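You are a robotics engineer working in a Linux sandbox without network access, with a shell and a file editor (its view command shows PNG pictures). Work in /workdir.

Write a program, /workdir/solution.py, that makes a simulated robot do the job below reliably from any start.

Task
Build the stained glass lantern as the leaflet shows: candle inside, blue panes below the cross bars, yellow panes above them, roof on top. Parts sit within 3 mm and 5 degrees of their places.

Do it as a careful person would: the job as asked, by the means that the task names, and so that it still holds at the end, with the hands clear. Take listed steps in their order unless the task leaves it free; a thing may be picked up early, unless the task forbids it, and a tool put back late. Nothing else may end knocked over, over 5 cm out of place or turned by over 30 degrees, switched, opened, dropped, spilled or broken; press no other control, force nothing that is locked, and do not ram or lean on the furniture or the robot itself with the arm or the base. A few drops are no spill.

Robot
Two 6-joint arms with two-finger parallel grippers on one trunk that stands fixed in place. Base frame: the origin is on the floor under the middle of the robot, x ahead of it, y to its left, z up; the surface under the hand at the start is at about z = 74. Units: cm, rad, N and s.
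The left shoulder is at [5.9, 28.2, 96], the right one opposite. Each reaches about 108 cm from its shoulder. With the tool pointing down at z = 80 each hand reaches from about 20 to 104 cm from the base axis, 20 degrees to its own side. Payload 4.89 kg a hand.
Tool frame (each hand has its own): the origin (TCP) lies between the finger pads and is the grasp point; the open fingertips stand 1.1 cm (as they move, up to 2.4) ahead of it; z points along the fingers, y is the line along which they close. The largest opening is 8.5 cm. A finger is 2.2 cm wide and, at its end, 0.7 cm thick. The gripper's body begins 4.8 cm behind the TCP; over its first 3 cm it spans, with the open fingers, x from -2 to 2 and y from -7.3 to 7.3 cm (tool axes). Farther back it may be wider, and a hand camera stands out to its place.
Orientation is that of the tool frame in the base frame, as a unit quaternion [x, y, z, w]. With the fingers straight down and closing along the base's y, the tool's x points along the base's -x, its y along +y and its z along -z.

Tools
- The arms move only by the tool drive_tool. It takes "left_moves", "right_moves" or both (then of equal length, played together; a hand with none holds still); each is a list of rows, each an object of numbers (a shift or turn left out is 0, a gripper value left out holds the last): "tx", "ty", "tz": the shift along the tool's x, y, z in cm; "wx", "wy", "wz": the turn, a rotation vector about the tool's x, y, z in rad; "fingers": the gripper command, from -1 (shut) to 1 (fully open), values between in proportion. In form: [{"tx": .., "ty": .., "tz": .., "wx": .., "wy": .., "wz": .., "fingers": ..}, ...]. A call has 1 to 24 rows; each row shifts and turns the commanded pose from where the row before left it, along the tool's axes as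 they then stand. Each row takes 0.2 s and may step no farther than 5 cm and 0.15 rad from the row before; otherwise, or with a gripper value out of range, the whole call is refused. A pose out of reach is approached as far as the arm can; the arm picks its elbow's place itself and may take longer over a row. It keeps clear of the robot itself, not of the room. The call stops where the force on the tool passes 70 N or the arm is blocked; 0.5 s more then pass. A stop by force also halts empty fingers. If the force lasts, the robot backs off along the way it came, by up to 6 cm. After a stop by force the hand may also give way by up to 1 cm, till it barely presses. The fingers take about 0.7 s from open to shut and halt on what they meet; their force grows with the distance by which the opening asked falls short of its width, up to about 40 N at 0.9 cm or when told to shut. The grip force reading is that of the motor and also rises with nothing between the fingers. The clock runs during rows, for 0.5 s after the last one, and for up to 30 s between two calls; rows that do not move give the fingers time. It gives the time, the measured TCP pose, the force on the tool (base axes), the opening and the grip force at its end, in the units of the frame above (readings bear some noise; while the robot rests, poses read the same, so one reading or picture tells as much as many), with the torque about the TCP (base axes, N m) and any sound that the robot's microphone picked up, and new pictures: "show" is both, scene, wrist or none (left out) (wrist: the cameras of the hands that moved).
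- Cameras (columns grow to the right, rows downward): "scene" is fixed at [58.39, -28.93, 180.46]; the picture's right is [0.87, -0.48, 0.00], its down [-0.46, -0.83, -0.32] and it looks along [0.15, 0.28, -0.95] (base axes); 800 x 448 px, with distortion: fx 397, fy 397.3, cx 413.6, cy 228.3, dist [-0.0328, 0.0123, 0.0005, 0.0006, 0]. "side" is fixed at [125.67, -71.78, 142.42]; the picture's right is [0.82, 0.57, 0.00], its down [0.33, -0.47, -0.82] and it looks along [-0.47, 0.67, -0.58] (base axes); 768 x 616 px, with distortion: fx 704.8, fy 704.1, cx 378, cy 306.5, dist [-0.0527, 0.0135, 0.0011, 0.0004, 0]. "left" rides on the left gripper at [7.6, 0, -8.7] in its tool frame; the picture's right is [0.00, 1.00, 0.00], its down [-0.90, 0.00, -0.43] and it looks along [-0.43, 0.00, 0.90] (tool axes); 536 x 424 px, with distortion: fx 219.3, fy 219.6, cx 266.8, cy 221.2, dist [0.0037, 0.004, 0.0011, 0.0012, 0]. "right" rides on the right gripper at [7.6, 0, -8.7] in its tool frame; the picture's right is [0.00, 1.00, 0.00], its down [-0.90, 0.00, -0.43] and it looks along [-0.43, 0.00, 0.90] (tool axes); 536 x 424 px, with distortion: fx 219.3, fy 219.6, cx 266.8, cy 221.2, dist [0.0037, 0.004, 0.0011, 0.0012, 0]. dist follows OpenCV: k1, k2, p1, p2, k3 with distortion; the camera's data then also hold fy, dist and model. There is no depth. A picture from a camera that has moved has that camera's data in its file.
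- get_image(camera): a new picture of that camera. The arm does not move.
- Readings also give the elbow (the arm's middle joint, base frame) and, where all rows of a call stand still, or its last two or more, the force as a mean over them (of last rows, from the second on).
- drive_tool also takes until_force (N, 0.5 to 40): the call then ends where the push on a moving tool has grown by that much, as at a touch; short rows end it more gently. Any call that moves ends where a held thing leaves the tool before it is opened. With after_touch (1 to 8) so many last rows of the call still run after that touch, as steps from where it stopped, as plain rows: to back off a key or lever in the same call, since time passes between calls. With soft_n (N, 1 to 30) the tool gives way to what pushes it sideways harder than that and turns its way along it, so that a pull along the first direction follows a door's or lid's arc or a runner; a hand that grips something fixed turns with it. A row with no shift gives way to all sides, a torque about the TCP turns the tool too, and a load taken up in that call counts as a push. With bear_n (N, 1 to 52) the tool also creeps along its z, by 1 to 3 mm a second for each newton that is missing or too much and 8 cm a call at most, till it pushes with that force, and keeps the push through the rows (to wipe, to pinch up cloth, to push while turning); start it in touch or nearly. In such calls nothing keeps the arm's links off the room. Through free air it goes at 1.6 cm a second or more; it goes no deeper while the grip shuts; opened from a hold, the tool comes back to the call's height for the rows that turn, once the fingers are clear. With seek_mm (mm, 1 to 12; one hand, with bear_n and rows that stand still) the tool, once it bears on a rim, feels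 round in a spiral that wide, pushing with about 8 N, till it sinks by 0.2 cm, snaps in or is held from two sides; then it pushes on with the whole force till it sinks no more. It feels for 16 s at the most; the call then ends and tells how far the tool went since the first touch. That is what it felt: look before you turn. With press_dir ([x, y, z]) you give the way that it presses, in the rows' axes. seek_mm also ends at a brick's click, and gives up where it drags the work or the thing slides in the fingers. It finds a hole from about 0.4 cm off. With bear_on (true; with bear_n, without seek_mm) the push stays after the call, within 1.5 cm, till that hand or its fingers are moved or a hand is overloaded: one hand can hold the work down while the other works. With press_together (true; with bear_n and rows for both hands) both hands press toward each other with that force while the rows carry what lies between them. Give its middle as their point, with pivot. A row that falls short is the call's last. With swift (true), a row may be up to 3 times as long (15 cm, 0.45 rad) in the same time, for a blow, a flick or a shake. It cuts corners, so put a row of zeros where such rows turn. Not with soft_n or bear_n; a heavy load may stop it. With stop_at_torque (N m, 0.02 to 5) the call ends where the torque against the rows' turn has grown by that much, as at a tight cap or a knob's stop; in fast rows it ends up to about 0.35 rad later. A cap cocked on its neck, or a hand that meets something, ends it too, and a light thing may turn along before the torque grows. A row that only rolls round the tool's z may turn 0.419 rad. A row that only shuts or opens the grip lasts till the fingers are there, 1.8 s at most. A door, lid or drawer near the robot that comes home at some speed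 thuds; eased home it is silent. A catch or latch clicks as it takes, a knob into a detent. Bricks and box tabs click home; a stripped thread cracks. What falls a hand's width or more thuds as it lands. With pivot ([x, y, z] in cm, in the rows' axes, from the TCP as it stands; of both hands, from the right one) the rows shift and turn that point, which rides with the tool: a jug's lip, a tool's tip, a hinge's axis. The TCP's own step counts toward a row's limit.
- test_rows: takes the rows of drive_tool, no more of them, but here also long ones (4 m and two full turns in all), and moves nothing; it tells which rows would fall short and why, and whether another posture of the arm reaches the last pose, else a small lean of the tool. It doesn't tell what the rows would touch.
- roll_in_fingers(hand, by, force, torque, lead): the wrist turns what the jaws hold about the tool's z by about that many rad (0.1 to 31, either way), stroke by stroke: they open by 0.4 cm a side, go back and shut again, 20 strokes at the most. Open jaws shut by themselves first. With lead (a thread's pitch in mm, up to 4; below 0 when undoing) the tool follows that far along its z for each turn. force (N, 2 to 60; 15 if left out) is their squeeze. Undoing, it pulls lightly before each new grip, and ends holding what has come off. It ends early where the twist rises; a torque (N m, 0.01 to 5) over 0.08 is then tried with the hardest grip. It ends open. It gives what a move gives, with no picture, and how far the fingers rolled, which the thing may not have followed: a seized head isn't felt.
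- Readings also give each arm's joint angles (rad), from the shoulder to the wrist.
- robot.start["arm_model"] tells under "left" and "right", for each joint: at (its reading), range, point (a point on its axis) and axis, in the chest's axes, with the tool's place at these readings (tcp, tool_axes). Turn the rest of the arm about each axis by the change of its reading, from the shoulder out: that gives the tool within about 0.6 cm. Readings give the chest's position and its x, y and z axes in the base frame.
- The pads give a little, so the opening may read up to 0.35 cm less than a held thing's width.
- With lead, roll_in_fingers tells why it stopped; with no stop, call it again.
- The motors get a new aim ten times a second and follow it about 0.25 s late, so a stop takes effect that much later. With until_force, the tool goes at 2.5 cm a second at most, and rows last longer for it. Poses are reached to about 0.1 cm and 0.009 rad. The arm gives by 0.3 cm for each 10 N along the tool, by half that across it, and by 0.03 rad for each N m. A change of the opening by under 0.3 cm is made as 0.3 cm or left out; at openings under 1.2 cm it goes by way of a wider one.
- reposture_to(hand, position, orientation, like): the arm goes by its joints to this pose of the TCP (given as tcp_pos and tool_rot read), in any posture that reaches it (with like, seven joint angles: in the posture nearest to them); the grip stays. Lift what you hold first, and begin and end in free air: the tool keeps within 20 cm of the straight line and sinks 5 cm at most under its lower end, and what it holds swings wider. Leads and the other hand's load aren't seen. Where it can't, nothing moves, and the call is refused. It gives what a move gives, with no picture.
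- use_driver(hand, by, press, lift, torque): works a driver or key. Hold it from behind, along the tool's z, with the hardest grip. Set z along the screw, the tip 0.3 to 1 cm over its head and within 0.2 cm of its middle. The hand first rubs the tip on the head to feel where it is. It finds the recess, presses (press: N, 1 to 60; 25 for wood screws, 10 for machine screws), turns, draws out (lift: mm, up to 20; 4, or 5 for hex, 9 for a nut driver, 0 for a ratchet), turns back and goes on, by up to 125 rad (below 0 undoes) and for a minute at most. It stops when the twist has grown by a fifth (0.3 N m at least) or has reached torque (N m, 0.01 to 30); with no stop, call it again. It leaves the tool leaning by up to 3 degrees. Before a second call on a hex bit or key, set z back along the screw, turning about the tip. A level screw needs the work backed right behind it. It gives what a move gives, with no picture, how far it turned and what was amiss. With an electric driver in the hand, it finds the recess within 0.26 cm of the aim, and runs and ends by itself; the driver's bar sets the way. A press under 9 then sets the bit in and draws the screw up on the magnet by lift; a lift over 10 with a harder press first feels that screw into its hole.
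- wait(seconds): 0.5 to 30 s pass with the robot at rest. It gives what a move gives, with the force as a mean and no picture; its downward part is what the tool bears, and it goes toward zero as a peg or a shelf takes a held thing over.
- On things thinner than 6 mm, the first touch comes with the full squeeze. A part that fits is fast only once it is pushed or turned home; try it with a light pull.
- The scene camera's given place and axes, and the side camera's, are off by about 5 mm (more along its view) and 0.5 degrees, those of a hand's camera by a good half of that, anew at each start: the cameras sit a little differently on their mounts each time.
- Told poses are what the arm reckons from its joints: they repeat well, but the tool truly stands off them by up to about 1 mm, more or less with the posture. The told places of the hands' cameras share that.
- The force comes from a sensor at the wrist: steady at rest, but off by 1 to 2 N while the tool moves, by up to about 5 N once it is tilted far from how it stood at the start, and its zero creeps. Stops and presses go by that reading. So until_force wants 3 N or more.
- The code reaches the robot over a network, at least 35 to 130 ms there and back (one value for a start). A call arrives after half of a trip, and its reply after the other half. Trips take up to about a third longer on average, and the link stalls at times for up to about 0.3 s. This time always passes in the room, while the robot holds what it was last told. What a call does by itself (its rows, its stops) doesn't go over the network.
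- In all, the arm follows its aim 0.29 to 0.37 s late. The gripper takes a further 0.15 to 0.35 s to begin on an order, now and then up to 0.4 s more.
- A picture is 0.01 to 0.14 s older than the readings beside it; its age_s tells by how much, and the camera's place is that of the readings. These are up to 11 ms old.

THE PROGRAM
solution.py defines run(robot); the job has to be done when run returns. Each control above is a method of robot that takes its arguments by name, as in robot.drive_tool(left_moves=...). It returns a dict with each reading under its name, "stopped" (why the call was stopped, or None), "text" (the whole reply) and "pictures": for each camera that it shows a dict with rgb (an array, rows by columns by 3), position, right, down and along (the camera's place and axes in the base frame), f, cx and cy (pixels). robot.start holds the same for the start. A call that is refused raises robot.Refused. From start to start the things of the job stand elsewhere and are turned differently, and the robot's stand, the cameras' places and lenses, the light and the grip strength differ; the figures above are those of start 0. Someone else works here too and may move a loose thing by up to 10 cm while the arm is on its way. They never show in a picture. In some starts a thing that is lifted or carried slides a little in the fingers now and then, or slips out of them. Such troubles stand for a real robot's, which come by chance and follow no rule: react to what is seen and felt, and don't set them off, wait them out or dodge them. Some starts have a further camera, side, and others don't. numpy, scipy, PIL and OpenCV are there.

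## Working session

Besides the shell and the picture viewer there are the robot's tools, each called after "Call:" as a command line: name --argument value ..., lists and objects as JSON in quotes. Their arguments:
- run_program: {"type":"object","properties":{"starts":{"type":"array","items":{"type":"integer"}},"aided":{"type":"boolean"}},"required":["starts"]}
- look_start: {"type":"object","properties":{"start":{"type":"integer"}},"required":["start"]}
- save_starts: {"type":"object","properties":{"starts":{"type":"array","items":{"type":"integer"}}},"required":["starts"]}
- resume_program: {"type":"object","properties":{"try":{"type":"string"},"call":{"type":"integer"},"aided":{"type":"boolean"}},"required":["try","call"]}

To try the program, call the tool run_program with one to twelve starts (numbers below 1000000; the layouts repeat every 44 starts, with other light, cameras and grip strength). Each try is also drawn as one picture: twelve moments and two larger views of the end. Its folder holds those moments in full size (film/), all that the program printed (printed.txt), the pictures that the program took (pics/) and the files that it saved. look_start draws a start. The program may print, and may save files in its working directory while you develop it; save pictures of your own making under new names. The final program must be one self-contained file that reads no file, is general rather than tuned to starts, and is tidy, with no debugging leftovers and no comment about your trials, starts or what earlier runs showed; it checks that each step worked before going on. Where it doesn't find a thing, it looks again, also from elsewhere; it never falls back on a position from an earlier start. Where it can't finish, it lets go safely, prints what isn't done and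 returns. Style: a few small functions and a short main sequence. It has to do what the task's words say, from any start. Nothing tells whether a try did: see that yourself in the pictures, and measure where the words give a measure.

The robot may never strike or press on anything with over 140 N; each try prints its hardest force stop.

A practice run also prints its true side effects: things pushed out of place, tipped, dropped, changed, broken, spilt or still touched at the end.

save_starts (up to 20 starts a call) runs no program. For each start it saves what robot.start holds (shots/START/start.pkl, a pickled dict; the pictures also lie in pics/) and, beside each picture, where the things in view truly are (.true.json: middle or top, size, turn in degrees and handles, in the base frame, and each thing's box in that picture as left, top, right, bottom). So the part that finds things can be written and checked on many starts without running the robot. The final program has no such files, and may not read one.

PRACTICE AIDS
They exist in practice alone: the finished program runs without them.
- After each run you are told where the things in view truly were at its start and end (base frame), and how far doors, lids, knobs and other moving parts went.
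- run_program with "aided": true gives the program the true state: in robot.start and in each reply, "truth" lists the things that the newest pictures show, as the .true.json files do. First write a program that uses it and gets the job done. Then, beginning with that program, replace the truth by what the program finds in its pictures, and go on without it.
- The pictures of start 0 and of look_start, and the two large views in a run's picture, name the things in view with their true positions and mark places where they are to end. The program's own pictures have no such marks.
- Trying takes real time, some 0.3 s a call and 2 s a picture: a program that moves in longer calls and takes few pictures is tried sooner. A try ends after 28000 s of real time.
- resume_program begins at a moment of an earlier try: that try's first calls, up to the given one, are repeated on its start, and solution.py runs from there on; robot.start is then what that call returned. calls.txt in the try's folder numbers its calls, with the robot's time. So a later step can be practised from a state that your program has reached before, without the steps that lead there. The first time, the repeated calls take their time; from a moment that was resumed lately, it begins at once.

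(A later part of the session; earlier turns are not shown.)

```bash
cd /workdir/dev; cat p4_task.py; cat dbg.py; cat e6.py; cat off.py; ls ../runs
```

```text
# ---------------------------------------------------------------- what each part needs

Grip = namedtuple("Grip", "T width opening give cost")
Kind = namedtuple("Kind", "shape colour turn grips lying")
Seat = namedtuple("Seat", "name T entry")


def grips(width, slack, height, yaws, leans, shift=0, give=0.5, cost=0):
    """Grips with the pads' middle at a height on the part; `give` is how far they may stay off the floor."""
    return [Grip(pointing(shift, 0, height, yaw, lean) @ pose((0, 0, 0.9 - tips(width))), width,
                 min(OPEN, width + 2 * slack), give, cost + 2 * abs(lean))
            for yaw, lean in product(yaws, np.radians(leans))]


def lying(shape, turn):
    """The pose in which the shape rests on z = 0 after this turn, with its middle over the origin."""
    points = carry(pose(turn=turn), shape.points)
    return pose((*-points.mean(0)[:2], -points[:, 2].min()), turn)


ALL_ROUND, FOUR_WAYS = np.arange(24) * np.pi / 12, np.arange(4) * QUARTER
ACROSS, ENDWISE = FOUR_WAYS[::2], FOUR_WAYS[1::2]
LEANS, ON_SIDE = (0, -12, 12, -24, 24), (-45, 45)
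PANE_GRIPS = (grips(0.3, 0.75, 4.3, ACROSS, LEANS[:3]) + grips(0.3, 0.75, 4.9, ACROSS, LEANS, cost=0.1)
              + grips(0.3, 0.75, 5.0, ACROSS, (-7, 7), cost=0.1) + grips(6.9, 0.5, 3.2, ENDWISE, ON_SIDE, give=2))
BAR_GRIPS = [grip for slack, shift in product((0.6, 0.3), (0, -0.7, 0.7, -1.8, 1.8))
             for grip in grips(0.9, slack, 1.0, ACROSS, LEANS[:3], shift, cost=abs(shift) + 1.2 - 2 * slack)]
KINDS = {
    "foot": Kind(FOOT, DARK, QUARTER, [
        grip._replace(T=flat(yaw=side) @ flat(y=3.17) @ grip.T) for side in FOUR_WAYS for yaw in ACROSS for lean in (0, -18, 18, -32, 32)
        for grip in grips(2.85, 0.68, 3.62 + abs(lean) / 70, [yaw], [lean], shift=np.cos(yaw) * np.sign(lean) * -0.5)], []),
    "sleeve": Kind(SLEEVE, BRASS, 0, grips(4.0, 0.9, 2.15, ALL_ROUND, LEANS + ON_SIDE), [lying(SLEEVE, (QUARTER, 0, 0))]),
    "candle": Kind(CANDLE, WHITE, 0, grips(3.4, 0.7, 4.05, ALL_ROUND, LEANS + ON_SIDE), [lying(CANDLE, (QUARTER, 0, 0))]),
    "post": Kind(POST, STEEL, QUARTER, grips(1.4, 0.9, 11.8, FOUR_WAYS, (0,)) + grips(1.4, 0.7, 10.5, FOUR_WAYS, ON_SIDE, give=1.5),
                 [lying(POST, (QUARTER, 0, 0))]),
    "blue pane": Kind(PANES[BLUE], BLUE, np.pi, PANE_GRIPS, [lying(PANES[BLUE], (QUARTER, 0, 0))]),
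    "yellow pane": Kind(PANES[YELLOW], YELLOW, np.pi, PANE_GRIPS, [lying(PANES[YELLOW], (QUARTER, 0, 0))]),
    "cross bar": Kind(BAR, GREY, np.pi, BAR_GRIPS + grips(6.9, 0.5, 1.0, ENDWISE, (0,), cost=2.5), []),
    "roof": Kind(ROOF, COPPER, QUARTER, grips(2.1, 1.0, 5.3, ALL_ROUND, LEANS[:3]), []),
}
LEAFLET = ([Seat("sleeve", flat(z=2.6), 3.2)], [Seat("candle", flat(z=3.0), 5.4)],
           [Seat("post", flat(x, y, 0.7), 3.2) for x, y in CORNERS],
           *[[Seat(name, flat(x, y, z, yaw), 15.7) for x, y, yaw in SIDES]
             for name, z in (("blue pane", 3.14), ("cross bar", 8.54), ("yellow pane", 9.54))],
           [Seat("roof", flat(z=14.55), 15.7)])
LEVEL = np.array([1, 1, 0, 0, 0, 0.1])
MOUNT = np.array([0.25, 0.25, 0.35, 0.005, 0.005, 0.005])
SEEN = 0.18


class Bench:
    """The table as the cameras have shown it, and the two arms that work on it."""

    def __init__(self, robot):
        self.things, self.trays, self.lantern = [], [], []
        self.left, self.right = Arm(robot, "left", self.things), Arm(robot, "right", self.things)
        self.left.other, self.right.other = self.right, self.left

    @property
    def foot(self):
        return self.lantern[0]

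    def add(self, name, T, shape=None):
        self.things.append(Thing(name, shape or KINDS[name].shape, T))
        return self.things[-1]

    def loose(self, name):
        return [thing for thing in self.things if thing.name == name and thing not in self.lantern]

    def floor(self, x, y):
        points = np.stack(np.broadcast_arrays(x, y, TABLE), -1)
        return TABLE + FLOOR * np.any([(abs(carry(inv(t.T), points)[..., :2]) < (10.3, 14)).all(-1) for t in self.trays], axis=0)

    def area(self, step, front=14, back=25, sides=23):
        """A grid of points on the table and the trays, out to these distances from the trays' middles."""
        right, left = (tray.T[:2, 3] for tray in self.trays)
        x, y = (a.ravel() for a in np.meshgrid(np.arange(min(left[0], right[0]) - front, left[0] + back, step),
                                               np.arange(right[1] - sides, left[1] + sides, step)))
        return np.c_[x, y, self.floor(x, y)]

    def park(self, arm):
        side = 1 if arm is self.left else -1
        tray = self.trays[side > 0].T[:3, 3]
        goal = pointing(tray[0] - 16, tray[1] + 6 * side, TABLE + 25)
        if norm(arm.T[:3, 3] - goal[:3, 3]) > 1:
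            arm.travel(goal)


# ---------------------------------------------------------------- finding the parts

def overview(bench):
    """Pictures of the whole table, from above everything on it."""
    left, right, views = bench.left, bench.right, []
    for arm, x, y, yaw, lean, wanted in (
            (right, 75, -42, 0, 0, 1), (right, 86, -44, 0.5, -0.26, 1),
            (left, 75, 16, 0, 0, 1), (left, 86, 14, 0, -0.26, 1), (left, 80, 0, 0, -0.26, 1), (left, 62, 26, 0, 0, 0),
            (right, 88, -26, 0, -0.26, 1), (right, 75, -26, 0, 0, 1), (right, 75, -8, 0, 0, 1), (right, 86, -8, 0, -0.26, 1),
            (right, 66, -36, 0, 0, 0)):
        arm.travel(pointing(x, y, TABLE + 28.5, yaw, lean), OPEN)
        views += [arm.look() for _ in range(wanted)]
    for arm in (left, right):
        arm.wood = np.median([view.table_tint()[:2] for view in views if view.arm is arm], axis=0)
    return views


def close_look(arm, point, distance, yaw):
    """A picture of a point from about this distance, with the hand turned so and leaning as its reach needs."""
    outward = unit((point - arm.base) * (1, 1, 0))
    for farther, lean, turn in sorted(product((0, 4, 8, 12), (0, 0.2, 0.4, 0.6), (1, 0.6, 0.2)), key=lambda c: c[0] / 15 + c[1] - c[2]):
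        T = pose(turn=lean * np.cross(outward, (0, 0, 1))) @ pointing(yaw=yaw * turn)
        T[:3, 3] = point - T[:3, :3] @ (CAMERA + (distance + farther) * unit(np.array([-0.2, 0, 1])))
        if arm.room(T, OPEN) > 1.5:
            arm.travel(T, OPEN)
            return arm.look()
    raise Setback(f"the {arm.side} camera cannot get a close view")


def sweep(bench, name, views, count=1, rests=(np.eye(4),)):
    """Looks all over the table for parts of a kind that are not known yet, and adds them."""
    kind, search, points, found = KINDS[name], Search(views, bench.things), bench.area(0.6), []
    for rest in rests:
        upright, middle = rest[2, 2] > 0.9, carry(rest, kind.shape.middle)
        tint = np.mean([search.tinted(kind.colour, points + (0, 0, h * middle[2])) for h in (0.6, 1.1, 1.6)], axis=0)
        places = points[np.argsort(-tint)[:min(2500, (tint > 0.1).sum())]]
        yaws = np.arange(0, (kind.turn or 0.01) if upright else 2 * np.pi, 0.72 / norm(kind.shape.half[:2] if upright else kind.shape.half))
        found += search.best(kind.shape, (flat(*places.T[..., None], yaws) @ rest).reshape(-1, 4, 4), 0.6, 2 * count + 2)
    added = []
    for rating, T in sorted(found, key=lambda match: -match[0]):
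        core = carry(T, (kind.shape.points + kind.shape.middle) / 2)
        if len(added) < count and rating > SEEN and all(t.shape.distance(carry(inv(t.T), core)).min() > -0.1 for t in bench.things):
            added.append(bench.add(name, T))
            fit(added[-1:], views, [Play(added[-1:], 0.5 * LEVEL, flat(*added[-1].middle))], bench.things, (2, 1.5))
    DBG.note("sweep", name, np.array([r for r, _ in sorted(found, key=lambda m: -m[0])][:count + 2]), [t.middle for t in added])  #D
    return added


def find_trays(bench, views):
    x, y, yaw = np.meshgrid(np.arange(66, 96, 1.2), np.arange(-62, 30, 1.2), np.arange(-0.42, 0.43, 0.07))
    found = Search(views, []).best(TRAY, flat(x, y, TABLE, yaw).reshape(-1, 4, 4), 1.2, 4)[:2]
    DBG.note("trays", [(round(r, 2), T[:2, 3]) for r, T in found])  #D
    if len(found) < 2 or found[1][0] < SEEN / 2:
        raise Setback("the two trays are not to be seen")
    bench.trays = [bench.add("tray", T, TRAY) for _, T in sorted(found, key=lambda match: match[1][1, 3])]
    right, left = (tray.T[:2, 3] for tray in bench.trays)
    for x, y, height in ((left[0] + 35, left[1] + 55, 30), (right[0] + 14, right[1] - 56, 16), (left[0] + 58, left[1] - 10, 35)):
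        bench.add("surroundings", flat(x, y, TABLE), Shape(box(30, 30, 0, height, edges=""), step=3))


def find_racked(bench, views):
    """The panes and posts in their holders on the trays."""
    search = Search(views, bench.things)
    for x, y in PANE_SLOTS:
        slot = bench.trays[1].T @ flat(x, y, FLOOR, QUARTER)
        poses = around(slot, slot[:, 3], np.arange(-1.2, 1.3, 0.6), [0])
        rating, T, name = max((*match, name) for name in ("blue pane", "yellow pane") for match in search.best(KINDS[name].shape, poses, 0.6, 1) or [(0, slot)])
        bench.add("holder", slot, PANE_HOLDER)
        DBG.note("slot", name, round(rating, 2), (inv(slot) @ T)[:2, 3])  #D
        if rating > SEEN:
            bench.add(name, slot)
    poses = around(raised(bench.trays[0].T, FLOOR), (0, 0), np.arange(-12, 12, 0.6), [0])
    for rating, T in Search(views, bench.things).best(RACK, poses, 0.6)[:1]:
        DBG.note("rack", round(rating, 2), (inv(bench.trays[0].T) @ T)[:2, 3])  #D
        for x, y in RACK_PLACES:
            bench.add("holder", T @ flat(x, y), POST_HOLDER)
            bench.add("post", T @ flat(x, y))


def calibrate(bench, arm, views, marks):
    """Finds how the camera really sits on its hand, from views of the same things at different turns."""
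    views = [view for view in views if view.arm is arm]
    fit(marks, views, [Play(views, MOUNT)] + [Play([mark], 0.5 * LEVEL) for mark in marks], bench.things, (6, 5, 4, 3, 2, 1.5, 1.5))
    arm.mount = inv(views[0].told) @ views[0].T
    DBG.note("mount", arm.side, arm.mount[:3, 3], turn_of(arm.mount))  #D


def locate(bench, thing, views, reach=0.9, members=None):
    """Checks that the thing is about where it was last seen and measures it anew; tells whether it is there."""
    members = members or [thing]
    nearer = [t for t in bench.things if t not in members and t.name != "surroundings"
              and norm(t.middle - views[0].T[:3, 3]) < norm(thing.middle - views[0].T[:3, 3]) + 0.5]
    turns = np.arange(-3, 3.1) * 0.25 / norm(thing.shape.half[:2]) if KINDS[thing.name].turn else [0]
    poses = around(thing.T, thing.middle, np.arange(-reach, reach + 0.01, 0.15), turns)
    rating = Search(views, nearer).rate(thing.shape, poses, 1.2)
    best = np.argmax(rating * (1 - 0.1 * norm((poses - thing.T).reshape(-1, 16), axis=1)))
    before = thing.T
    if rating[best] > SEEN / 2:
        change = poses[best] @ inv(thing.T)
        for member in members:
            member.T = change @ member.T
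        fit(members, views, [Play(members, 0.2 * LEVEL, flat(*thing.middle))], bench.things, (2, 1.5, 1.5))
    sure = Search(views, nearer).rate(thing.shape, thing.T[None])[0]
    DBG.note("  locate", thing.name, "r %.2f %.2f" % (rating[best], sure), "at", thing.middle, "moved", (inv(before) @ thing.T)[:3, 3], "%.3f" % turn_of(thing.T @ inv(before))[2])  #D
    DBG.shot("locate " + thing.name, views, members, bench)  #D
    return sure > SEEN / 2


def find_foot(bench, views):
    """Close views of the foot from three sides; it is searched for anew until it stays put."""
    arm = bench.right
    for _ in range(4):
        if not bench.lantern:
            bench.lantern = sweep(bench, "foot", views)
        if not bench.lantern:
            views = overview(bench)
            continue
        views = [close_look(arm, bench.foot.middle, 18, yaw) for yaw in (-1.2, 0, 1.2)]
        seen = []
        for view in views:
            seen.append(locate(bench, bench.foot, [view], 0.6) and bench.foot.T)
        if all(T is not False and norm(T[:2, 3] - bench.foot.T[:2, 3]) < 1.5 for T in seen):
            return views
        bench.things.remove(bench.lantern.pop())
        views = views[-1:]
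    raise Setback("the foot is not to be found")


def survey(bench):
    views = overview(bench)
    find_trays(bench, views)
    sweep(bench, "roof", views)
    find_racked(bench, views)
    bench.lantern = sweep(bench, "foot", views)
    views += [close_look(bench.left, carry(bench.trays[1].T, np.array([x, -4, 1])), 24, yaw) for x, yaw in ((2, -1.2), (-4, 0), (0, 1.0))]
    bench.park(bench.left)
    calibrate(bench, bench.left, views, bench.loose("blue pane") + bench.loose("yellow pane"))
    close = find_foot(bench, views)
    calibrate(bench, bench.right, close, [bench.foot])
    for view in views:
        view.T = view.told @ view.arm.mount
    views += close
    for tray in bench.trays:
        fit([tray], views, [Play([tray], 0.3 * LEVEL)], bench.things)
    for name, count in (("sleeve", 1), ("candle", 1), ("cross bar", 4)):
        sweep(bench, name, views, count)
    DBG.shot("survey", views, [t for t in bench.things if t.name != "surroundings"], bench)  #D


import pickle, time, traceback
class Debug:
    def __init__(s):
        s.out=open('out.txt','w',buffering=1); s.log=open('log.pkl','wb'); s.n=0; s.t=0; s.c0=time.process_time(); s.truth=None
        np.set_printoptions(precision=2,suppress=True,linewidth=250)
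    def wrap(s,robot):
        class P:
            def __getattr__(_,k):
                f=getattr(robot,k)
                if not callable(f) or k=='Refused': return f
                def g(**a):
                    r=f(**a); s.n+=1; s.t=r.get('t',s.t); s.truth=r.get('truth') or s.truth; return r
                return g
        return P()
    def note(s,*a):
        f=lambda x: np.array2string(x,precision=3 if np.abs(x).max(initial=0)<1 else 2) if isinstance(x,np.ndarray) else ('['+' '.join(map(f,x))+']' if isinstance(x,(list,tuple)) else str(x))
        print('%d %.0fs c%.0f'%(s.n,s.t,time.process_time()-s.c0),*map(f,a),file=s.out)
    def put(s,x): pickle.dump(x,s.log); s.log.flush()
    def view(s,v,pic):
        v.n=s.n
        s.put(('view',s.n,v.arm.side,{k:x for k,x in pic.items() if k!='rgb'},[(h.T,o) for h,o in zip(v.hands,(v.arm.opening,v.arm.other.opening))],pic and s.truth))
    def drive(s,arm,rep,opt):
        miss=arm.T[:3,3]-arm.aim[:3,3]
        extra=[l for l in rep['text'].split('\n') if not l.startswith(('left_','right_','chest','t:','left joints','right joints')) and 'changed by as much' not in l]
        if opt or rep['stopped'] or extra or norm(miss)>.2: s.note('   drive',arm.side[0],arm.T[:3,3],'miss',miss,'F',arm.force,'w',arm.opening,'STOP' if rep['stopped'] else '',*[e[:260] for e in extra])
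    def shot(s,tag,views,shown,bench):
        th=bench.things+[t for t in shown if t not in bench.things]
        s.put(('shot',s.n,tag,[(v.n,v.T,v.arm.wood) for v in views],[(t.name,s.shape(t.shape),t.T,t in shown,t in bench.lantern) for t in th]))
    def shape(s,sh):
        for k,v in globals().items():
            if v is sh: return k
        return 'PANES[BLUE]' if sh is PANES[BLUE] else 'PANES[YELLOW]' if sh is PANES[YELLOW] else 'Shape(box(30,30,0,%g,edges=""),step=3)'%(2*sh.half[2])
DBG=Debug()
def run(robot):
    bench=Bench(robot); survey(bench)
"""offline helpers"""
import pickle,glob,sys,os,time
sys.path.append('/workdir'); from mont import mont
D='/workdir/dev/'
for f in sorted(glob.glob(D+'p[0-9]_*.py')): exec(compile(open(f).read(),f,'exec'))
np.set_printoptions(precision=3,suppress=True,linewidth=200)
class FA:
    def __init__(s,side): s.side=side; s.mount=np.eye(4); s.tone=None
def mkT(p,R): T=np.eye(4); T[:3,:3]=R; T[:3,3]=p; return T
def oldviews(run):
    L=pickle.load(open(glob.glob(f'/workdir/runs/{run}/log.pkl')[0],'rb')); arms={s:FA(s) for s in('left','right')}; V=[]
    for l in L:
        hands=[Thing('hand',gripper(round(min(8.5,l['w']),1)),mkT(l['p'],l['R']))]
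        if l.get('other'): hands.append(Thing('hand',gripper(round(min(8.5,l['other'][2]),1)),mkT(*l['other'][:2])))
        v=View(l['pic'],arms[l['side']],hands); v.truth=l['truth']; v.tag=l['tag']; V.append(v)
    return V
def overlay(v,shown,things=(),s=3,pad=12,gain=1.2,full=False,hand=False):
    P=[v.edges_of(t,things)[0] for t in shown]
    if hand: P+=[carry(h.T,h.shape.points) for h in v.hands]
    uv=v.pixels(np.vstack(P)); uv=uv[v.within(uv,0)]
    if full or not len(uv): lo,hi=np.array([0,0]),v.size
    else: lo=np.maximum(0,uv.min(0)-pad).astype(int); hi=np.minimum(v.size,uv.max(0)+pad).astype(int)
    s=min(s,900/(hi-lo).max())
    im=cv2.resize(v.rgb[lo[1]:hi[1],lo[0]:hi[0]],None,fx=s,fy=s,interpolation=cv2.INTER_CUBIC); im=np.ascontiguousarray(np.clip(im*gain,0,255).astype(np.uint8))
    for p in (uv-lo+.5)*s-.5: cv2.circle(im,(int(round(p[0])),int(round(p[1]))),1 if s>2 else 0,(0,255,0),-1)
    return im
003_start0
004_start0
004_start1
004_start2
004_start3
005_start0
006_start0
007_start0
007_start12
007_start13
007_start15
007_start17
007_start32
007_start37
007_start5
007_start7
007_start8
```

Call:
run_program --starts '[0,1,2,3,4,5,6,7,8,9,10,11]' --aided true

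```text
start 0: the program ran to its end; ended at 44 s after 33 calls; force stops 0; side effects: none; picture: runs/008_start0/film.png
truly, at the start (base frame, cm): lantern foot middle [88.4, -12.3, 75.6], turned 85.0 degrees; candle sleeve middle [70.8, -24.1, 76.0], turned -89.0 degrees; battery candle middle [72.1, -33.9, 77.8], turned 177.0 degrees; corner post middle [79.1, -38.4, 82.1], turned -89.0 degrees; lantern pane middle [84.8, 21.7, 77.3], turned -90.0 degrees; lantern pane middle [74.4, 21.7, 77.3], turned -90.0 degrees; cross bar middle [84.8, 3.1, 75.1], turned -90.0 degrees; corner post middle [79.2, -45.2, 82.1], turned -89.0 degrees; lantern pane middle [84.8, 12.5, 77.3], turned -90.0 degrees; lantern pane middle [74.4, 12.5, 77.3], turned -90.0 degrees; cross bar middle [77.3, 4.7, 75.1], turned 41.0 degrees; corner post middle [72.1, -38.6, 82.1], turned -89.0 degrees; lantern pane middle [79.6, 21.7, 77.3], turned -90.0 degrees; lantern pane middle [69.2, 21.7, 77.3], turned -90.0 degrees; cross bar middle [82.4, -2.7, 74.5], turned 9.0 degrees; corner post middle [72.2, -45.4, 82.1], turned -89.0 degrees
truly, at the end (base frame, cm): lantern foot middle [88.4, -12.3, 75.6], turned 85.0 degrees; candle sleeve middle [70.8, -24.1, 76.0], turned -89.0 degrees; battery candle middle [72.1, -33.9, 77.8], turned 177.0 degrees; corner post middle [79.1, -38.4, 82.1], turned -89.0 degrees; lantern pane middle [84.8, 21.7, 77.3], turned -90.0 degrees; lantern pane middle [74.4, 21.7, 77.3], turned -90.0 degrees; cross bar middle [84.8, 3.1, 75.1], turned -90.0 degrees; corner post middle [79.2, -45.2, 82.1], turned -89.0 degrees; lantern pane middle [84.8, 12.5, 77.3], turned -90.0 degrees; lantern pane middle [74.4, 12.5, 77.3], turned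 -90.0 degrees; cross bar middle [77.3, 4.7, 75.1], turned 41.0 degrees; corner post middle [72.1, -38.6, 82.1], turned -89.0 degrees; lantern pane middle [79.6, 21.7, 77.3], turned -90.0 degrees; lantern pane middle [69.2, 21.7, 77.3], turned -90.0 degrees; cross bar middle [82.4, -2.7, 74.5], turned 9.0 degrees; corner post middle [72.2, -45.4, 82.1], turned -89.0 degrees

start 1: the program ran to its end; ended at 46 s after 33 calls; force stops 0; side effects: none; picture: runs/008_start1/film.png
truly, at the start (base frame, cm): lantern foot middle [81.7, -11.7, 75.6], turned -97.0 degrees; candle sleeve middle [70.0, -24.0, 76.0], turned -90.0 degrees; battery candle middle [82.3, -40.8, 77.8], turned -77.0 degrees; corner post middle [78.0, -38.5, 82.1], turned -90.0 degrees; lantern pane middle [84.8, 21.7, 77.3], turned -90.0 degrees; lantern pane middle [74.4, 21.7, 77.3], turned -90.0 degrees; cross bar middle [76.1, -2.2, 74.5], turned -178.0 degrees; corner post middle [78.0, -45.3, 82.1], turned -90.0 degrees; lantern pane middle [84.8, 12.5, 77.3], turned -90.0 degrees; lantern pane middle [74.4, 12.5, 77.3], turned -90.0 degrees; cross bar middle [81.9, 4.5, 75.1], turned -54.0 degrees; corner post middle [71.0, -38.5, 82.1], turned -90.0 degrees; lantern pane middle [79.6, 21.7, 77.3], turned -90.0 degrees; lantern pane middle [69.2, 21.7, 77.3], turned -90.0 degrees; cross bar middle [74.4, 3.1, 75.1], turned -90.0 degrees; corner post middle [71.0, -45.3, 82.1], turned -90.0 degrees
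truly, at the end (base frame, cm): lantern foot middle [81.7, -11.7, 75.6], turned -97.0 degrees; candle sleeve middle [70.0, -24.0, 76.0], turned -90.0 degrees; battery candle middle [82.3, -40.8, 77.8], turned -77.0 degrees; corner post middle [78.0, -38.5, 82.1], turned -90.0 degrees; lantern pane middle [84.8, 21.7, 77.3], turned -90.0 degrees; lantern pane middle [74.4, 21.7, 77.3], turned -90.0 degrees; cross bar middle [76.1, -2.2, 74.5], turned -178.0 degrees; corner post middle [78.0, -45.3, 82.1], turned -90.0 degrees; lantern pane middle [84.8, 12.5, 77.3], turned -90.0 degrees; lantern pane middle [74.4, 12.5, 77.3], turned -90.0 degrees; cross bar middle [81.9, 4.5, 75.1], turned -54.0 degrees; corner post middle [71.0, -38.5, 82.1], turned -90.0 degrees; lantern pane middle [79.6, 21.7, 77.3], turned -90.0 degrees; lantern pane middle [69.2, 21.7, 77.3], turned -90.0 degrees; cross bar middle [74.4, 3.1, 75.1], turned -90.0 degrees; corner post middle [71.0, -45.3, 82.1], turned -90.0 degrees

start 2: the program ran to its end; ended at 44 s after 33 calls; force stops 0; side effects: none; picture: runs/008_start2/film.png
truly, at the start (base frame, cm): lantern foot middle [89.7, -14.8, 75.6], turned 81.0 degrees; candle sleeve middle [70.8, -29.0, 76.0], turned -86.0 degrees; battery candle middle [71.3, -36.0, 77.8], turned -86.0 degrees; corner post middle [79.7, -43.0, 82.1], turned -86.0 degrees; lantern pane middle [84.8, 16.7, 77.3], turned -90.0 degrees; lantern pane middle [74.4, 16.7, 77.3], turned -90.0 degrees; cross bar middle [84.8, -1.9, 75.1], turned -90.0 degrees; corner post middle [80.1, -49.8, 82.1], turned -86.0 degrees; lantern pane middle [84.8, 7.5, 77.3], turned -90.0 degrees; lantern pane middle [74.4, 7.5, 77.3], turned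 -90.0 degrees; cross bar middle [75.3, -10.5, 74.5], turned -67.0 degrees; corner post middle [72.7, -43.4, 82.1], turned -86.0 degrees; lantern pane middle [79.6, 16.7, 77.3], turned -90.0 degrees; lantern pane middle [69.2, 16.7, 77.3], turned -90.0 degrees; cross bar middle [74.4, -1.9, 75.1], turned -90.0 degrees; corner post middle [73.1, -50.2, 82.1], turned -86.0 degrees
truly, at the end (base frame, cm): lantern foot middle [89.7, -14.8, 75.6], turned 81.0 degrees; candle sleeve middle [70.8, -29.0, 76.0], turned -86.0 degrees; corner post middle [79.7, -43.0, 82.1], turned -86.0 degrees; lantern pane middle [84.8, 16.7, 77.3], turned -90.0 degrees; lantern pane middle [74.4, 16.7, 77.3], turned -90.0 degrees; cross bar middle [84.8, -1.9, 75.1], turned -90.0 degrees; corner post middle [80.1, -49.8, 82.1], turned -86.0 degrees; lantern pane middle [84.8, 7.5, 77.3], turned -90.0 degrees; lantern pane middle [74.4, 7.5, 77.3], turned -90.0 degrees; cross bar middle [75.3, -10.5, 74.5], turned -67.0 degrees; corner post middle [72.7, -43.4, 82.1], turned -86.0 degrees; lantern pane middle [79.6, 16.7, 77.3], turned -90.0 degrees; lantern pane middle [69.2, 16.7, 77.3], turned -90.0 degrees; cross bar middle [74.4, -1.9, 75.1], turned -90.0 degrees; corner post middle [73.1, -50.2, 82.1], turned -86.0 degrees; lantern pane middle [79.6, 7.5, 77.3], turned -90.0 degrees

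start 3: the program ran to its end; ended at 42 s after 33 calls; force stops 0; side effects: none; picture: runs/008_start3/film.png
truly, at the start (base frame, cm): lantern foot middle [78.5, -15.8, 75.6], turned 104.0 degrees; candle sleeve middle [70.0, -28.2, 76.0], turned -90.0 degrees; battery candle middle [82.6, -44.7, 77.8], turned 172.0 degrees; corner post middle [78.0, -42.6, 82.1], turned -90.0 degrees; lantern pane middle [84.0, 17.7, 77.3], turned -85.0 degrees; lantern pane middle [73.6, 16.8, 77.3], turned -85.0 degrees; cross bar middle [85.8, -0.8, 75.1], turned -85.0 degrees; corner post middle [78.1, -49.4, 82.1], turned -90.0 degrees; lantern pane middle [84.9, 8.6, 77.3], turned -85.0 degrees; lantern pane middle [74.5, 7.6, 77.3], turned -85.0 degrees; cross bar middle [80.6, -2.7, 75.1], turned 137.0 degrees; corner post middle [71.0, -42.7, 82.1], turned -90.0 degrees; lantern pane middle [78.8, 17.2, 77.3], turned -85.0 degrees; lantern pane middle [68.5, 16.3, 77.3], turned -85.0 degrees; cross bar middle [75.4, -1.8, 75.1], turned -85.0 degrees; corner post middle [71.1, -49.5, 82.1], turned -90.0 degrees
truly, at the end (base frame, cm): lantern foot middle [78.5, -15.8, 75.6], turned 104.0 degrees; candle sleeve middle [70.0, -28.2, 76.0], turned -90.0 degrees; battery candle middle [82.6, -44.7, 77.8], turned 172.0 degrees; corner post middle [78.0, -42.6, 82.1], turned -90.0 degrees; lantern pane middle [84.0, 17.7, 77.3], turned -85.0 degrees; lantern pane middle [73.6, 16.8, 77.3], turned -85.0 degrees; cross bar middle [85.8, -0.8, 75.1], turned -85.0 degrees; corner post middle [78.1, -49.4, 82.1], turned -90.0 degrees; lantern pane middle [84.9, 8.6, 77.3], turned -85.0 degrees; lantern pane middle [74.5, 7.6, 77.3], turned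 -85.0 degrees; cross bar middle [80.6, -2.7, 75.1], turned 137.0 degrees; corner post middle [71.0, -42.7, 82.1], turned -90.0 degrees; lantern pane middle [78.8, 17.2, 77.3], turned -85.0 degrees; lantern pane middle [68.5, 16.3, 77.3], turned -85.0 degrees; cross bar middle [75.4, -1.8, 75.1], turned -85.0 degrees; corner post middle [71.1, -49.5, 82.1], turned -90.0 degrees

start 4: the program ran to its end; ended at 46 s after 33 calls; force stops 0; side effects: none; picture: runs/008_start4/film.png
truly, at the start (base frame, cm): lantern foot middle [85.1, -22.4, 75.6], turned -91.0 degrees; candle sleeve middle [72.4, -34.3, 76.0], turned -88.0 degrees; battery candle middle [72.6, -41.3, 77.8], turned -88.0 degrees; corner post middle [80.9, -48.5, 82.1], turned -88.0 degrees; lantern pane middle [84.8, 11.7, 77.3], turned -90.0 degrees; lantern pane middle [74.4, 11.7, 77.3], turned -90.0 degrees; cross bar middle [82.4, -13.3, 74.5], turned -164.0 degrees; corner post middle [81.1, -55.3, 82.1], turned -88.0 degrees; lantern pane middle [84.8, 2.5, 77.3], turned -90.0 degrees; lantern pane middle [74.4, 2.5, 77.3], turned -90.0 degrees; cross bar middle [76.8, -2.3, 75.1], turned -88.0 degrees; corner post middle [73.9, -48.8, 82.1], turned -88.0 degrees; lantern pane middle [79.6, 11.7, 77.3], turned -90.0 degrees; lantern pane middle [69.2, 11.7, 77.3], turned -90.0 degrees; cross bar middle [81.7, 1.6, 75.1], turned 93.0 degrees; corner post middle [74.1, -55.6, 82.1], turned -88.0 degrees
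truly, at the end (base frame, cm): lantern foot middle [85.1, -22.4, 75.6], turned -91.0 degrees; candle sleeve middle [72.4, -34.3, 76.0], turned -88.0 degrees; battery candle middle [72.6, -41.3, 77.8], turned -88.0 degrees; corner post middle [80.9, -48.5, 82.1], turned -88.0 degrees; lantern pane middle [84.8, 11.7, 77.3], turned -90.0 degrees; lantern pane middle [74.4, 11.7, 77.3], turned -90.0 degrees; cross bar middle [82.4, -13.3, 74.5], turned -164.0 degrees; corner post middle [81.1, -55.3, 82.1], turned -88.0 degrees; lantern pane middle [84.8, 2.5, 77.3], turned -90.0 degrees; lantern pane middle [74.4, 2.5, 77.3], turned -90.0 degrees; cross bar middle [76.8, -2.3, 75.1], turned -88.0 degrees; corner post middle [73.9, -48.8, 82.1], turned -88.0 degrees; lantern pane middle [79.6, 11.7, 77.3], turned -90.0 degrees; lantern pane middle [69.2, 11.7, 77.3], turned -90.0 degrees; cross bar middle [81.7, 1.6, 75.1], turned 93.0 degrees; corner post middle [74.1, -55.6, 82.1], turned -88.0 degrees

start 5: the program ran to its end; ended at 46 s after 33 calls; force stops 0; side effects: none; picture: runs/008_start5/film.png
truly, at the start (base frame, cm): lantern foot middle [80.0, -5.5, 75.6], turned -168.0 degrees; candle sleeve middle [71.1, -19.1, 76.0], turned -87.0 degrees; battery candle middle [71.5, -26.1, 77.8], turned -87.0 degrees; corner post middle [79.9, -33.1, 82.1], turned -87.0 degrees; lantern pane middle [84.8, 26.7, 77.3], turned -90.0 degrees; lantern pane middle [74.4, 26.7, 77.3], turned -90.0 degrees; cross bar middle [84.8, 8.1, 75.1], turned -90.0 degrees; corner post middle [80.3, -39.9, 82.1], turned -87.0 degrees; lantern pane middle [84.8, 17.5, 77.3], turned -90.0 degrees; lantern pane middle [74.4, 17.5, 77.3], turned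 -90.0 degrees; cross bar middle [79.6, 8.1, 75.1], turned -90.0 degrees; corner post middle [72.9, -33.5, 82.1], turned -87.0 degrees; lantern pane middle [79.6, 26.7, 77.3], turned -90.0 degrees; lantern pane middle [69.2, 26.7, 77.3], turned -90.0 degrees; cross bar middle [74.4, 8.1, 75.1], turned -90.0 degrees; corner post middle [73.3, -40.3, 82.1], turned -87.0 degrees
truly, at the end (base frame, cm): lantern foot middle [80.0, -5.5, 75.6], turned -168.0 degrees; candle sleeve middle [71.1, -19.1, 76.0], turned -87.0 degrees; battery candle middle [71.5, -26.1, 77.8], turned -87.0 degrees; corner post middle [79.9, -33.1, 82.1], turned -87.0 degrees; lantern pane middle [84.8, 26.7, 77.3], turned -90.0 degrees; lantern pane middle [74.4, 26.7, 77.3], turned -90.0 degrees; cross bar middle [84.8, 8.1, 75.1], turned -90.0 degrees; corner post middle [80.3, -39.9, 82.1], turned -87.0 degrees; lantern pane middle [84.8, 17.5, 77.3], turned -90.0 degrees; lantern pane middle [74.4, 17.5, 77.3], turned -90.0 degrees; cross bar middle [79.6, 8.1, 75.1], turned -90.0 degrees; corner post middle [72.9, -33.5, 82.1], turned -87.0 degrees; lantern pane middle [79.6, 26.7, 77.3], turned -90.0 degrees; lantern pane middle [69.2, 26.7, 77.3], turned -90.0 degrees; cross bar middle [74.4, 8.1, 75.1], turned -90.0 degrees; corner post middle [73.3, -40.3, 82.1], turned -87.0 degrees

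start 6: the program ran to its end; ended at 47 s after 33 calls; force stops 0; side effects: none; picture: runs/008_start6/film.png
truly, at the start (base frame, cm): lantern foot middle [83.9, -17.2, 75.6], turned -84.0 degrees; candle sleeve middle [70.0, -29.0, 76.0], turned -90.0 degrees; battery candle middle [70.7, -38.0, 77.8], turned -78.0 degrees; corner post middle [78.0, -43.5, 82.1], turned -90.0 degrees; lantern pane middle [84.8, 16.7, 77.3], turned -90.0 degrees; lantern pane middle [74.4, 16.7, 77.3], turned -90.0 degrees; cross bar middle [84.8, -1.9, 75.1], turned -90.0 degrees; corner post middle [78.0, -50.3, 82.1], turned -90.0 degrees; lantern pane middle [84.8, 7.5, 77.3], turned -90.0 degrees; lantern pane middle [74.4, 7.5, 77.3], turned -90.0 degrees; cross bar middle [79.6, -1.9, 75.1], turned -90.0 degrees; corner post middle [71.0, -43.5, 82.1], turned -90.0 degrees; lantern pane middle [79.6, 16.7, 77.3], turned -90.0 degrees; lantern pane middle [69.2, 16.7, 77.3], turned -90.0 degrees; cross bar middle [74.3, -7.8, 74.5], turned -173.0 degrees; corner post middle [71.0, -50.3, 82.1], turned -90.0 degrees
truly, at the end (base frame, cm): lantern foot middle [83.9, -17.2, 75.6], turned -84.0 degrees; candle sleeve middle [70.0, -29.0, 76.0], turned -90.0 degrees; battery candle middle [70.7, -38.0, 77.8], turned -78.0 degrees; corner post middle [78.0, -43.5, 82.1], turned -90.0 degrees; lantern pane middle [84.8, 16.7, 77.3], turned -90.0 degrees; lantern pane middle [74.4, 16.7, 77.3], turned -90.0 degrees; cross bar middle [84.8, -1.9, 75.1], turned -90.0 degrees; corner post middle [78.0, -50.3, 82.1], turned -90.0 degrees; lantern pane middle [84.8, 7.5, 77.3], turned -90.0 degrees; lantern pane middle [74.4, 7.5, 77.3], turned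 -90.0 degrees; cross bar middle [79.6, -1.9, 75.1], turned -90.0 degrees; corner post middle [71.0, -43.5, 82.1], turned -90.0 degrees; lantern pane middle [79.6, 16.7, 77.3], turned -90.0 degrees; lantern pane middle [69.2, 16.7, 77.3], turned -90.0 degrees; cross bar middle [74.3, -7.8, 74.5], turned -173.0 degrees; corner post middle [71.0, -50.3, 82.1], turned -90.0 degrees

start 7: the program ran to its end; ended at 45 s after 33 calls; force stops 0; side effects: none; picture: runs/008_start7/film.png
truly, at the start (base frame, cm): lantern foot middle [91.3, -16.5, 75.6], turned 69.0 degrees; candle sleeve middle [75.0, -29.0, 76.0], turned -90.0 degrees; battery candle middle [88.2, -42.1, 77.8], turned -19.0 degrees; corner post middle [83.0, -43.5, 82.1], turned -90.0 degrees; lantern pane middle [90.2, 15.9, 77.3], turned -90.0 degrees; lantern pane middle [79.8, 16.0, 77.3], turned -90.0 degrees; cross bar middle [90.1, -2.7, 75.1], turned -90.0 degrees; corner post middle [83.0, -50.3, 82.1], turned -90.0 degrees; lantern pane middle [90.1, 6.7, 77.3], turned -90.0 degrees; lantern pane middle [79.7, 6.8, 77.3], turned -90.0 degrees; cross bar middle [84.9, -2.7, 75.1], turned -90.0 degrees; corner post middle [76.0, -43.5, 82.1], turned -90.0 degrees; lantern pane middle [85.0, 15.9, 77.3], turned -90.0 degrees; lantern pane middle [74.6, 16.0, 77.3], turned -90.0 degrees; cross bar middle [79.7, -2.6, 75.1], turned -90.0 degrees; corner post middle [76.0, -50.3, 82.1], turned -90.0 degrees
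truly, at the end (base frame, cm): lantern foot middle [91.3, -16.5, 75.6], turned 69.0 degrees; candle sleeve middle [75.0, -29.0, 76.0], turned -90.0 degrees; battery candle middle [88.2, -42.1, 77.8], turned -19.0 degrees; corner post middle [83.0, -43.5, 82.1], turned -90.0 degrees; lantern pane middle [90.2, 15.9, 77.3], turned -90.0 degrees; lantern pane middle [79.8, 16.0, 77.3], turned -90.0 degrees; cross bar middle [90.1, -2.7, 75.1], turned -90.0 degrees; corner post middle [83.0, -50.3, 82.1], turned -90.0 degrees; lantern pane middle [90.1, 6.7, 77.3], turned -90.0 degrees; lantern pane middle [79.7, 6.8, 77.3], turned -90.0 degrees; cross bar middle [84.9, -2.7, 75.1], turned -90.0 degrees; corner post middle [76.0, -43.5, 82.1], turned -90.0 degrees; lantern pane middle [85.0, 15.9, 77.3], turned -90.0 degrees; lantern pane middle [74.6, 16.0, 77.3], turned -90.0 degrees; cross bar middle [79.7, -2.6, 75.1], turned -90.0 degrees; corner post middle [76.0, -50.3, 82.1], turned -90.0 degrees

start 8: the program ran to its end; ended at 43 s after 33 calls; force stops 0; side effects: none; picture: runs/008_start8/film.png
truly, at the start (base frame, cm): lantern foot middle [92.1, -24.7, 75.6], turned 1.0 degrees; candle sleeve middle [79.2, -38.6, 76.0], turned -99.0 degrees; battery candle middle [78.1, -45.5, 77.8], turned -99.0 degrees; corner post middle [84.8, -54.2, 82.1], turned -99.0 degrees; lantern pane middle [89.8, 6.7, 77.3], turned -90.0 degrees; lantern pane middle [79.4, 6.7, 77.3], turned -90.0 degrees; cross bar middle [90.6, -12.8, 75.1], turned -73.0 degrees; corner post middle [83.7, -60.9, 82.1], turned -99.0 degrees; lantern pane middle [89.8, -2.5, 77.3], turned -90.0 degrees; lantern pane middle [79.4, -2.5, 77.3], turned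 -90.0 degrees; cross bar middle [79.2, -19.9, 74.5], turned -170.0 degrees; corner post middle [77.9, -53.1, 82.1], turned -99.0 degrees; lantern pane middle [84.6, 6.7, 77.3], turned -90.0 degrees; lantern pane middle [74.2, 6.7, 77.3], turned -90.0 degrees; cross bar middle [79.4, -11.9, 75.1], turned -90.0 degrees; corner post middle [76.8, -59.8, 82.1], turned -99.0 degrees
truly, at the end (base frame, cm): lantern foot middle [92.1, -24.7, 75.6], turned 1.0 degrees; candle sleeve middle [79.2, -38.6, 76.0], turned -99.0 degrees; battery candle middle [78.1, -45.5, 77.8], turned -99.0 degrees; corner post middle [84.8, -54.2, 82.1], turned -99.0 degrees; lantern pane middle [89.8, 6.7, 77.3], turned -90.0 degrees; lantern pane middle [79.4, 6.7, 77.3], turned -90.0 degrees; cross bar middle [90.6, -12.8, 75.1], turned -73.0 degrees; corner post middle [83.7, -60.9, 82.1], turned -99.0 degrees; lantern pane middle [89.8, -2.5, 77.3], turned -90.0 degrees; lantern pane middle [79.4, -2.5, 77.3], turned -90.0 degrees; cross bar middle [79.2, -19.9, 74.5], turned -170.0 degrees; corner post middle [77.9, -53.1, 82.1], turned -99.0 degrees; lantern pane middle [84.6, 6.7, 77.3], turned -90.0 degrees; lantern pane middle [74.2, 6.7, 77.3], turned -90.0 degrees; cross bar middle [79.4, -11.9, 75.1], turned -90.0 degrees; corner post middle [76.8, -59.8, 82.1], turned -99.0 degrees

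start 9: the program ran to its end; ended at 42 s after 33 calls; force stops 0; side effects: none; picture: runs/008_start9/film.png
truly, at the start (base frame, cm): lantern foot middle [85.2, -16.8, 75.6], turned -105.0 degrees; candle sleeve middle [70.0, -29.0, 76.0], turned -90.0 degrees; battery candle middle [71.5, -38.4, 77.8], turned 115.0 degrees; corner post middle [78.0, -43.5, 82.1], turned -90.0 degrees; lantern pane middle [85.8, 16.4, 77.3], turned -91.0 degrees; lantern pane middle [75.4, 16.5, 77.3], turned -91.0 degrees; cross bar middle [85.6, -2.2, 75.1], turned -91.0 degrees; corner post middle [78.0, -50.3, 82.1], turned -90.0 degrees; lantern pane middle [85.7, 7.2, 77.3], turned -91.0 degrees; lantern pane middle [75.3, 7.3, 77.3], turned -91.0 degrees; cross bar middle [80.4, -2.2, 75.1], turned -91.0 degrees; corner post middle [71.0, -43.5, 82.1], turned -90.0 degrees; lantern pane middle [80.6, 16.4, 77.3], turned -91.0 degrees; lantern pane middle [70.2, 16.6, 77.3], turned -91.0 degrees; cross bar middle [75.6, -10.4, 74.5], turned -98.0 degrees; corner post middle [71.0, -50.3, 82.1], turned -90.0 degrees
truly, at the end (base frame, cm): lantern foot middle [85.2, -16.8, 75.6], turned -105.0 degrees; candle sleeve middle [70.0, -29.0, 76.0], turned -90.0 degrees; battery candle middle [71.5, -38.4, 77.8], turned 115.0 degrees; corner post middle [78.0, -43.5, 82.1], turned -90.0 degrees; lantern pane middle [85.8, 16.4, 77.3], turned -91.0 degrees; lantern pane middle [75.4, 16.5, 77.3], turned -91.0 degrees; cross bar middle [85.6, -2.2, 75.1], turned -91.0 degrees; corner post middle [78.0, -50.3, 82.1], turned -90.0 degrees; lantern pane middle [85.7, 7.2, 77.3], turned -91.0 degrees; lantern pane middle [75.3, 7.3, 77.3], turned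 -91.0 degrees; cross bar middle [80.4, -2.2, 75.1], turned -91.0 degrees; corner post middle [71.0, -43.5, 82.1], turned -90.0 degrees; lantern pane middle [80.6, 16.4, 77.3], turned -91.0 degrees; lantern pane middle [70.2, 16.6, 77.3], turned -91.0 degrees; cross bar middle [75.6, -10.4, 74.5], turned -98.0 degrees; corner post middle [71.0, -50.3, 82.1], turned -90.0 degrees

start 10: the program ran to its end; ended at 44 s after 33 calls; force stops 0; side effects: none; picture: runs/008_start10/film.png
truly, at the start (base frame, cm): lantern foot middle [88.8, -12.7, 75.6], turned -91.0 degrees; candle sleeve middle [75.0, -24.0, 76.0], turned -90.0 degrees; battery candle middle [76.1, -32.4, 77.8], turned 57.0 degrees; corner post middle [83.0, -38.5, 82.1], turned -90.0 degrees; lantern pane middle [90.8, 20.5, 77.3], turned -94.0 degrees; lantern pane middle [80.4, 21.2, 77.3], turned -94.0 degrees; cross bar middle [89.6, 2.0, 75.1], turned -94.0 degrees; corner post middle [83.0, -45.3, 82.1], turned -90.0 degrees; lantern pane middle [90.2, 11.4, 77.3], turned -94.0 degrees; lantern pane middle [79.8, 12.0, 77.3], turned -94.0 degrees; cross bar middle [83.2, 2.2, 75.1], turned -105.0 degrees; corner post middle [76.0, -38.5, 82.1], turned -90.0 degrees; lantern pane middle [85.6, 20.9, 77.3], turned -94.0 degrees; lantern pane middle [75.2, 21.5, 77.3], turned -94.0 degrees; cross bar middle [79.2, 2.6, 75.1], turned -94.0 degrees; corner post middle [76.0, -45.3, 82.1], turned -90.0 degrees
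truly, at the end (base frame, cm): lantern foot middle [88.8, -12.7, 75.6], turned -91.0 degrees; candle sleeve middle [75.0, -24.0, 76.0], turned -90.0 degrees; battery candle middle [76.1, -32.4, 77.8], turned 57.0 degrees; corner post middle [83.0, -38.5, 82.1], turned -90.0 degrees; lantern pane middle [90.8, 20.5, 77.3], turned -94.0 degrees; lantern pane middle [80.4, 21.2, 77.3], turned -94.0 degrees; cross bar middle [89.6, 2.0, 75.1], turned -94.0 degrees; corner post middle [83.0, -45.3, 82.1], turned -90.0 degrees; lantern pane middle [90.2, 11.4, 77.3], turned -94.0 degrees; lantern pane middle [79.8, 12.0, 77.3], turned -94.0 degrees; cross bar middle [83.2, 2.2, 75.1], turned -105.0 degrees; corner post middle [76.0, -38.5, 82.1], turned -90.0 degrees; lantern pane middle [85.6, 20.9, 77.3], turned -94.0 degrees; lantern pane middle [75.2, 21.5, 77.3], turned -94.0 degrees; cross bar middle [79.2, 2.6, 75.1], turned -94.0 degrees; corner post middle [76.0, -45.3, 82.1], turned -90.0 degrees

start 11: the program ran to its end; ended at 45 s after 33 calls; force stops 0; side effects: none; picture: runs/008_start11/film.png
truly, at the start (base frame, cm): lantern foot middle [90.1, -26.6, 75.6], turned -100.0 degrees; candle sleeve middle [76.0, -40.1, 76.0], turned -41.0 degrees; battery candle middle [73.9, -48.5, 77.8], turned 13.0 degrees; corner post middle [83.0, -53.5, 82.1], turned -90.0 degrees; lantern pane middle [88.6, 7.2, 77.3], turned -85.0 degrees; lantern pane middle [78.3, 6.2, 77.3], turned -85.0 degrees; cross bar middle [87.3, -6.0, 75.1], turned -85.0 degrees; corner post middle [83.0, -60.3, 82.1], turned -90.0 degrees; lantern pane middle [89.5, -2.0, 77.3], turned -85.0 degrees; lantern pane middle [79.1, -3.0, 77.3], turned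 -85.0 degrees; cross bar middle [85.2, -11.8, 75.1], turned -85.0 degrees; corner post middle [76.0, -53.5, 82.1], turned -90.0 degrees; lantern pane middle [83.5, 6.7, 77.3], turned -85.0 degrees; lantern pane middle [73.1, 5.7, 77.3], turned -85.0 degrees; cross bar middle [80.0, -12.3, 75.1], turned -85.0 degrees; corner post middle [76.0, -60.3, 82.1], turned -90.0 degrees
truly, at the end (base frame, cm): lantern foot middle [90.1, -26.6, 75.6], turned -100.0 degrees; candle sleeve middle [76.0, -40.1, 76.0], turned -41.0 degrees; battery candle middle [73.9, -48.5, 77.8], turned 13.0 degrees; corner post middle [83.0, -53.5, 82.1], turned -90.0 degrees; lantern pane middle [88.6, 7.2, 77.3], turned -85.0 degrees; lantern pane middle [78.3, 6.2, 77.3], turned -85.0 degrees; cross bar middle [87.3, -6.0, 75.1], turned -85.0 degrees; corner post middle [83.0, -60.3, 82.1], turned -90.0 degrees; lantern pane middle [89.5, -2.0, 77.3], turned -85.0 degrees; lantern pane middle [79.1, -3.0, 77.3], turned -85.0 degrees; cross bar middle [85.2, -11.8, 75.1], turned -85.0 degrees; corner post middle [76.0, -53.5, 82.1], turned -90.0 degrees; lantern pane middle [83.5, 6.7, 77.3], turned -85.0 degrees; lantern pane middle [73.1, 5.7, 77.3], turned -85.0 degrees; cross bar middle [80.0, -12.3, 75.1], turned -85.0 degrees; corner post middle [76.0, -60.3, 82.1], turned -90.0 degrees
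```

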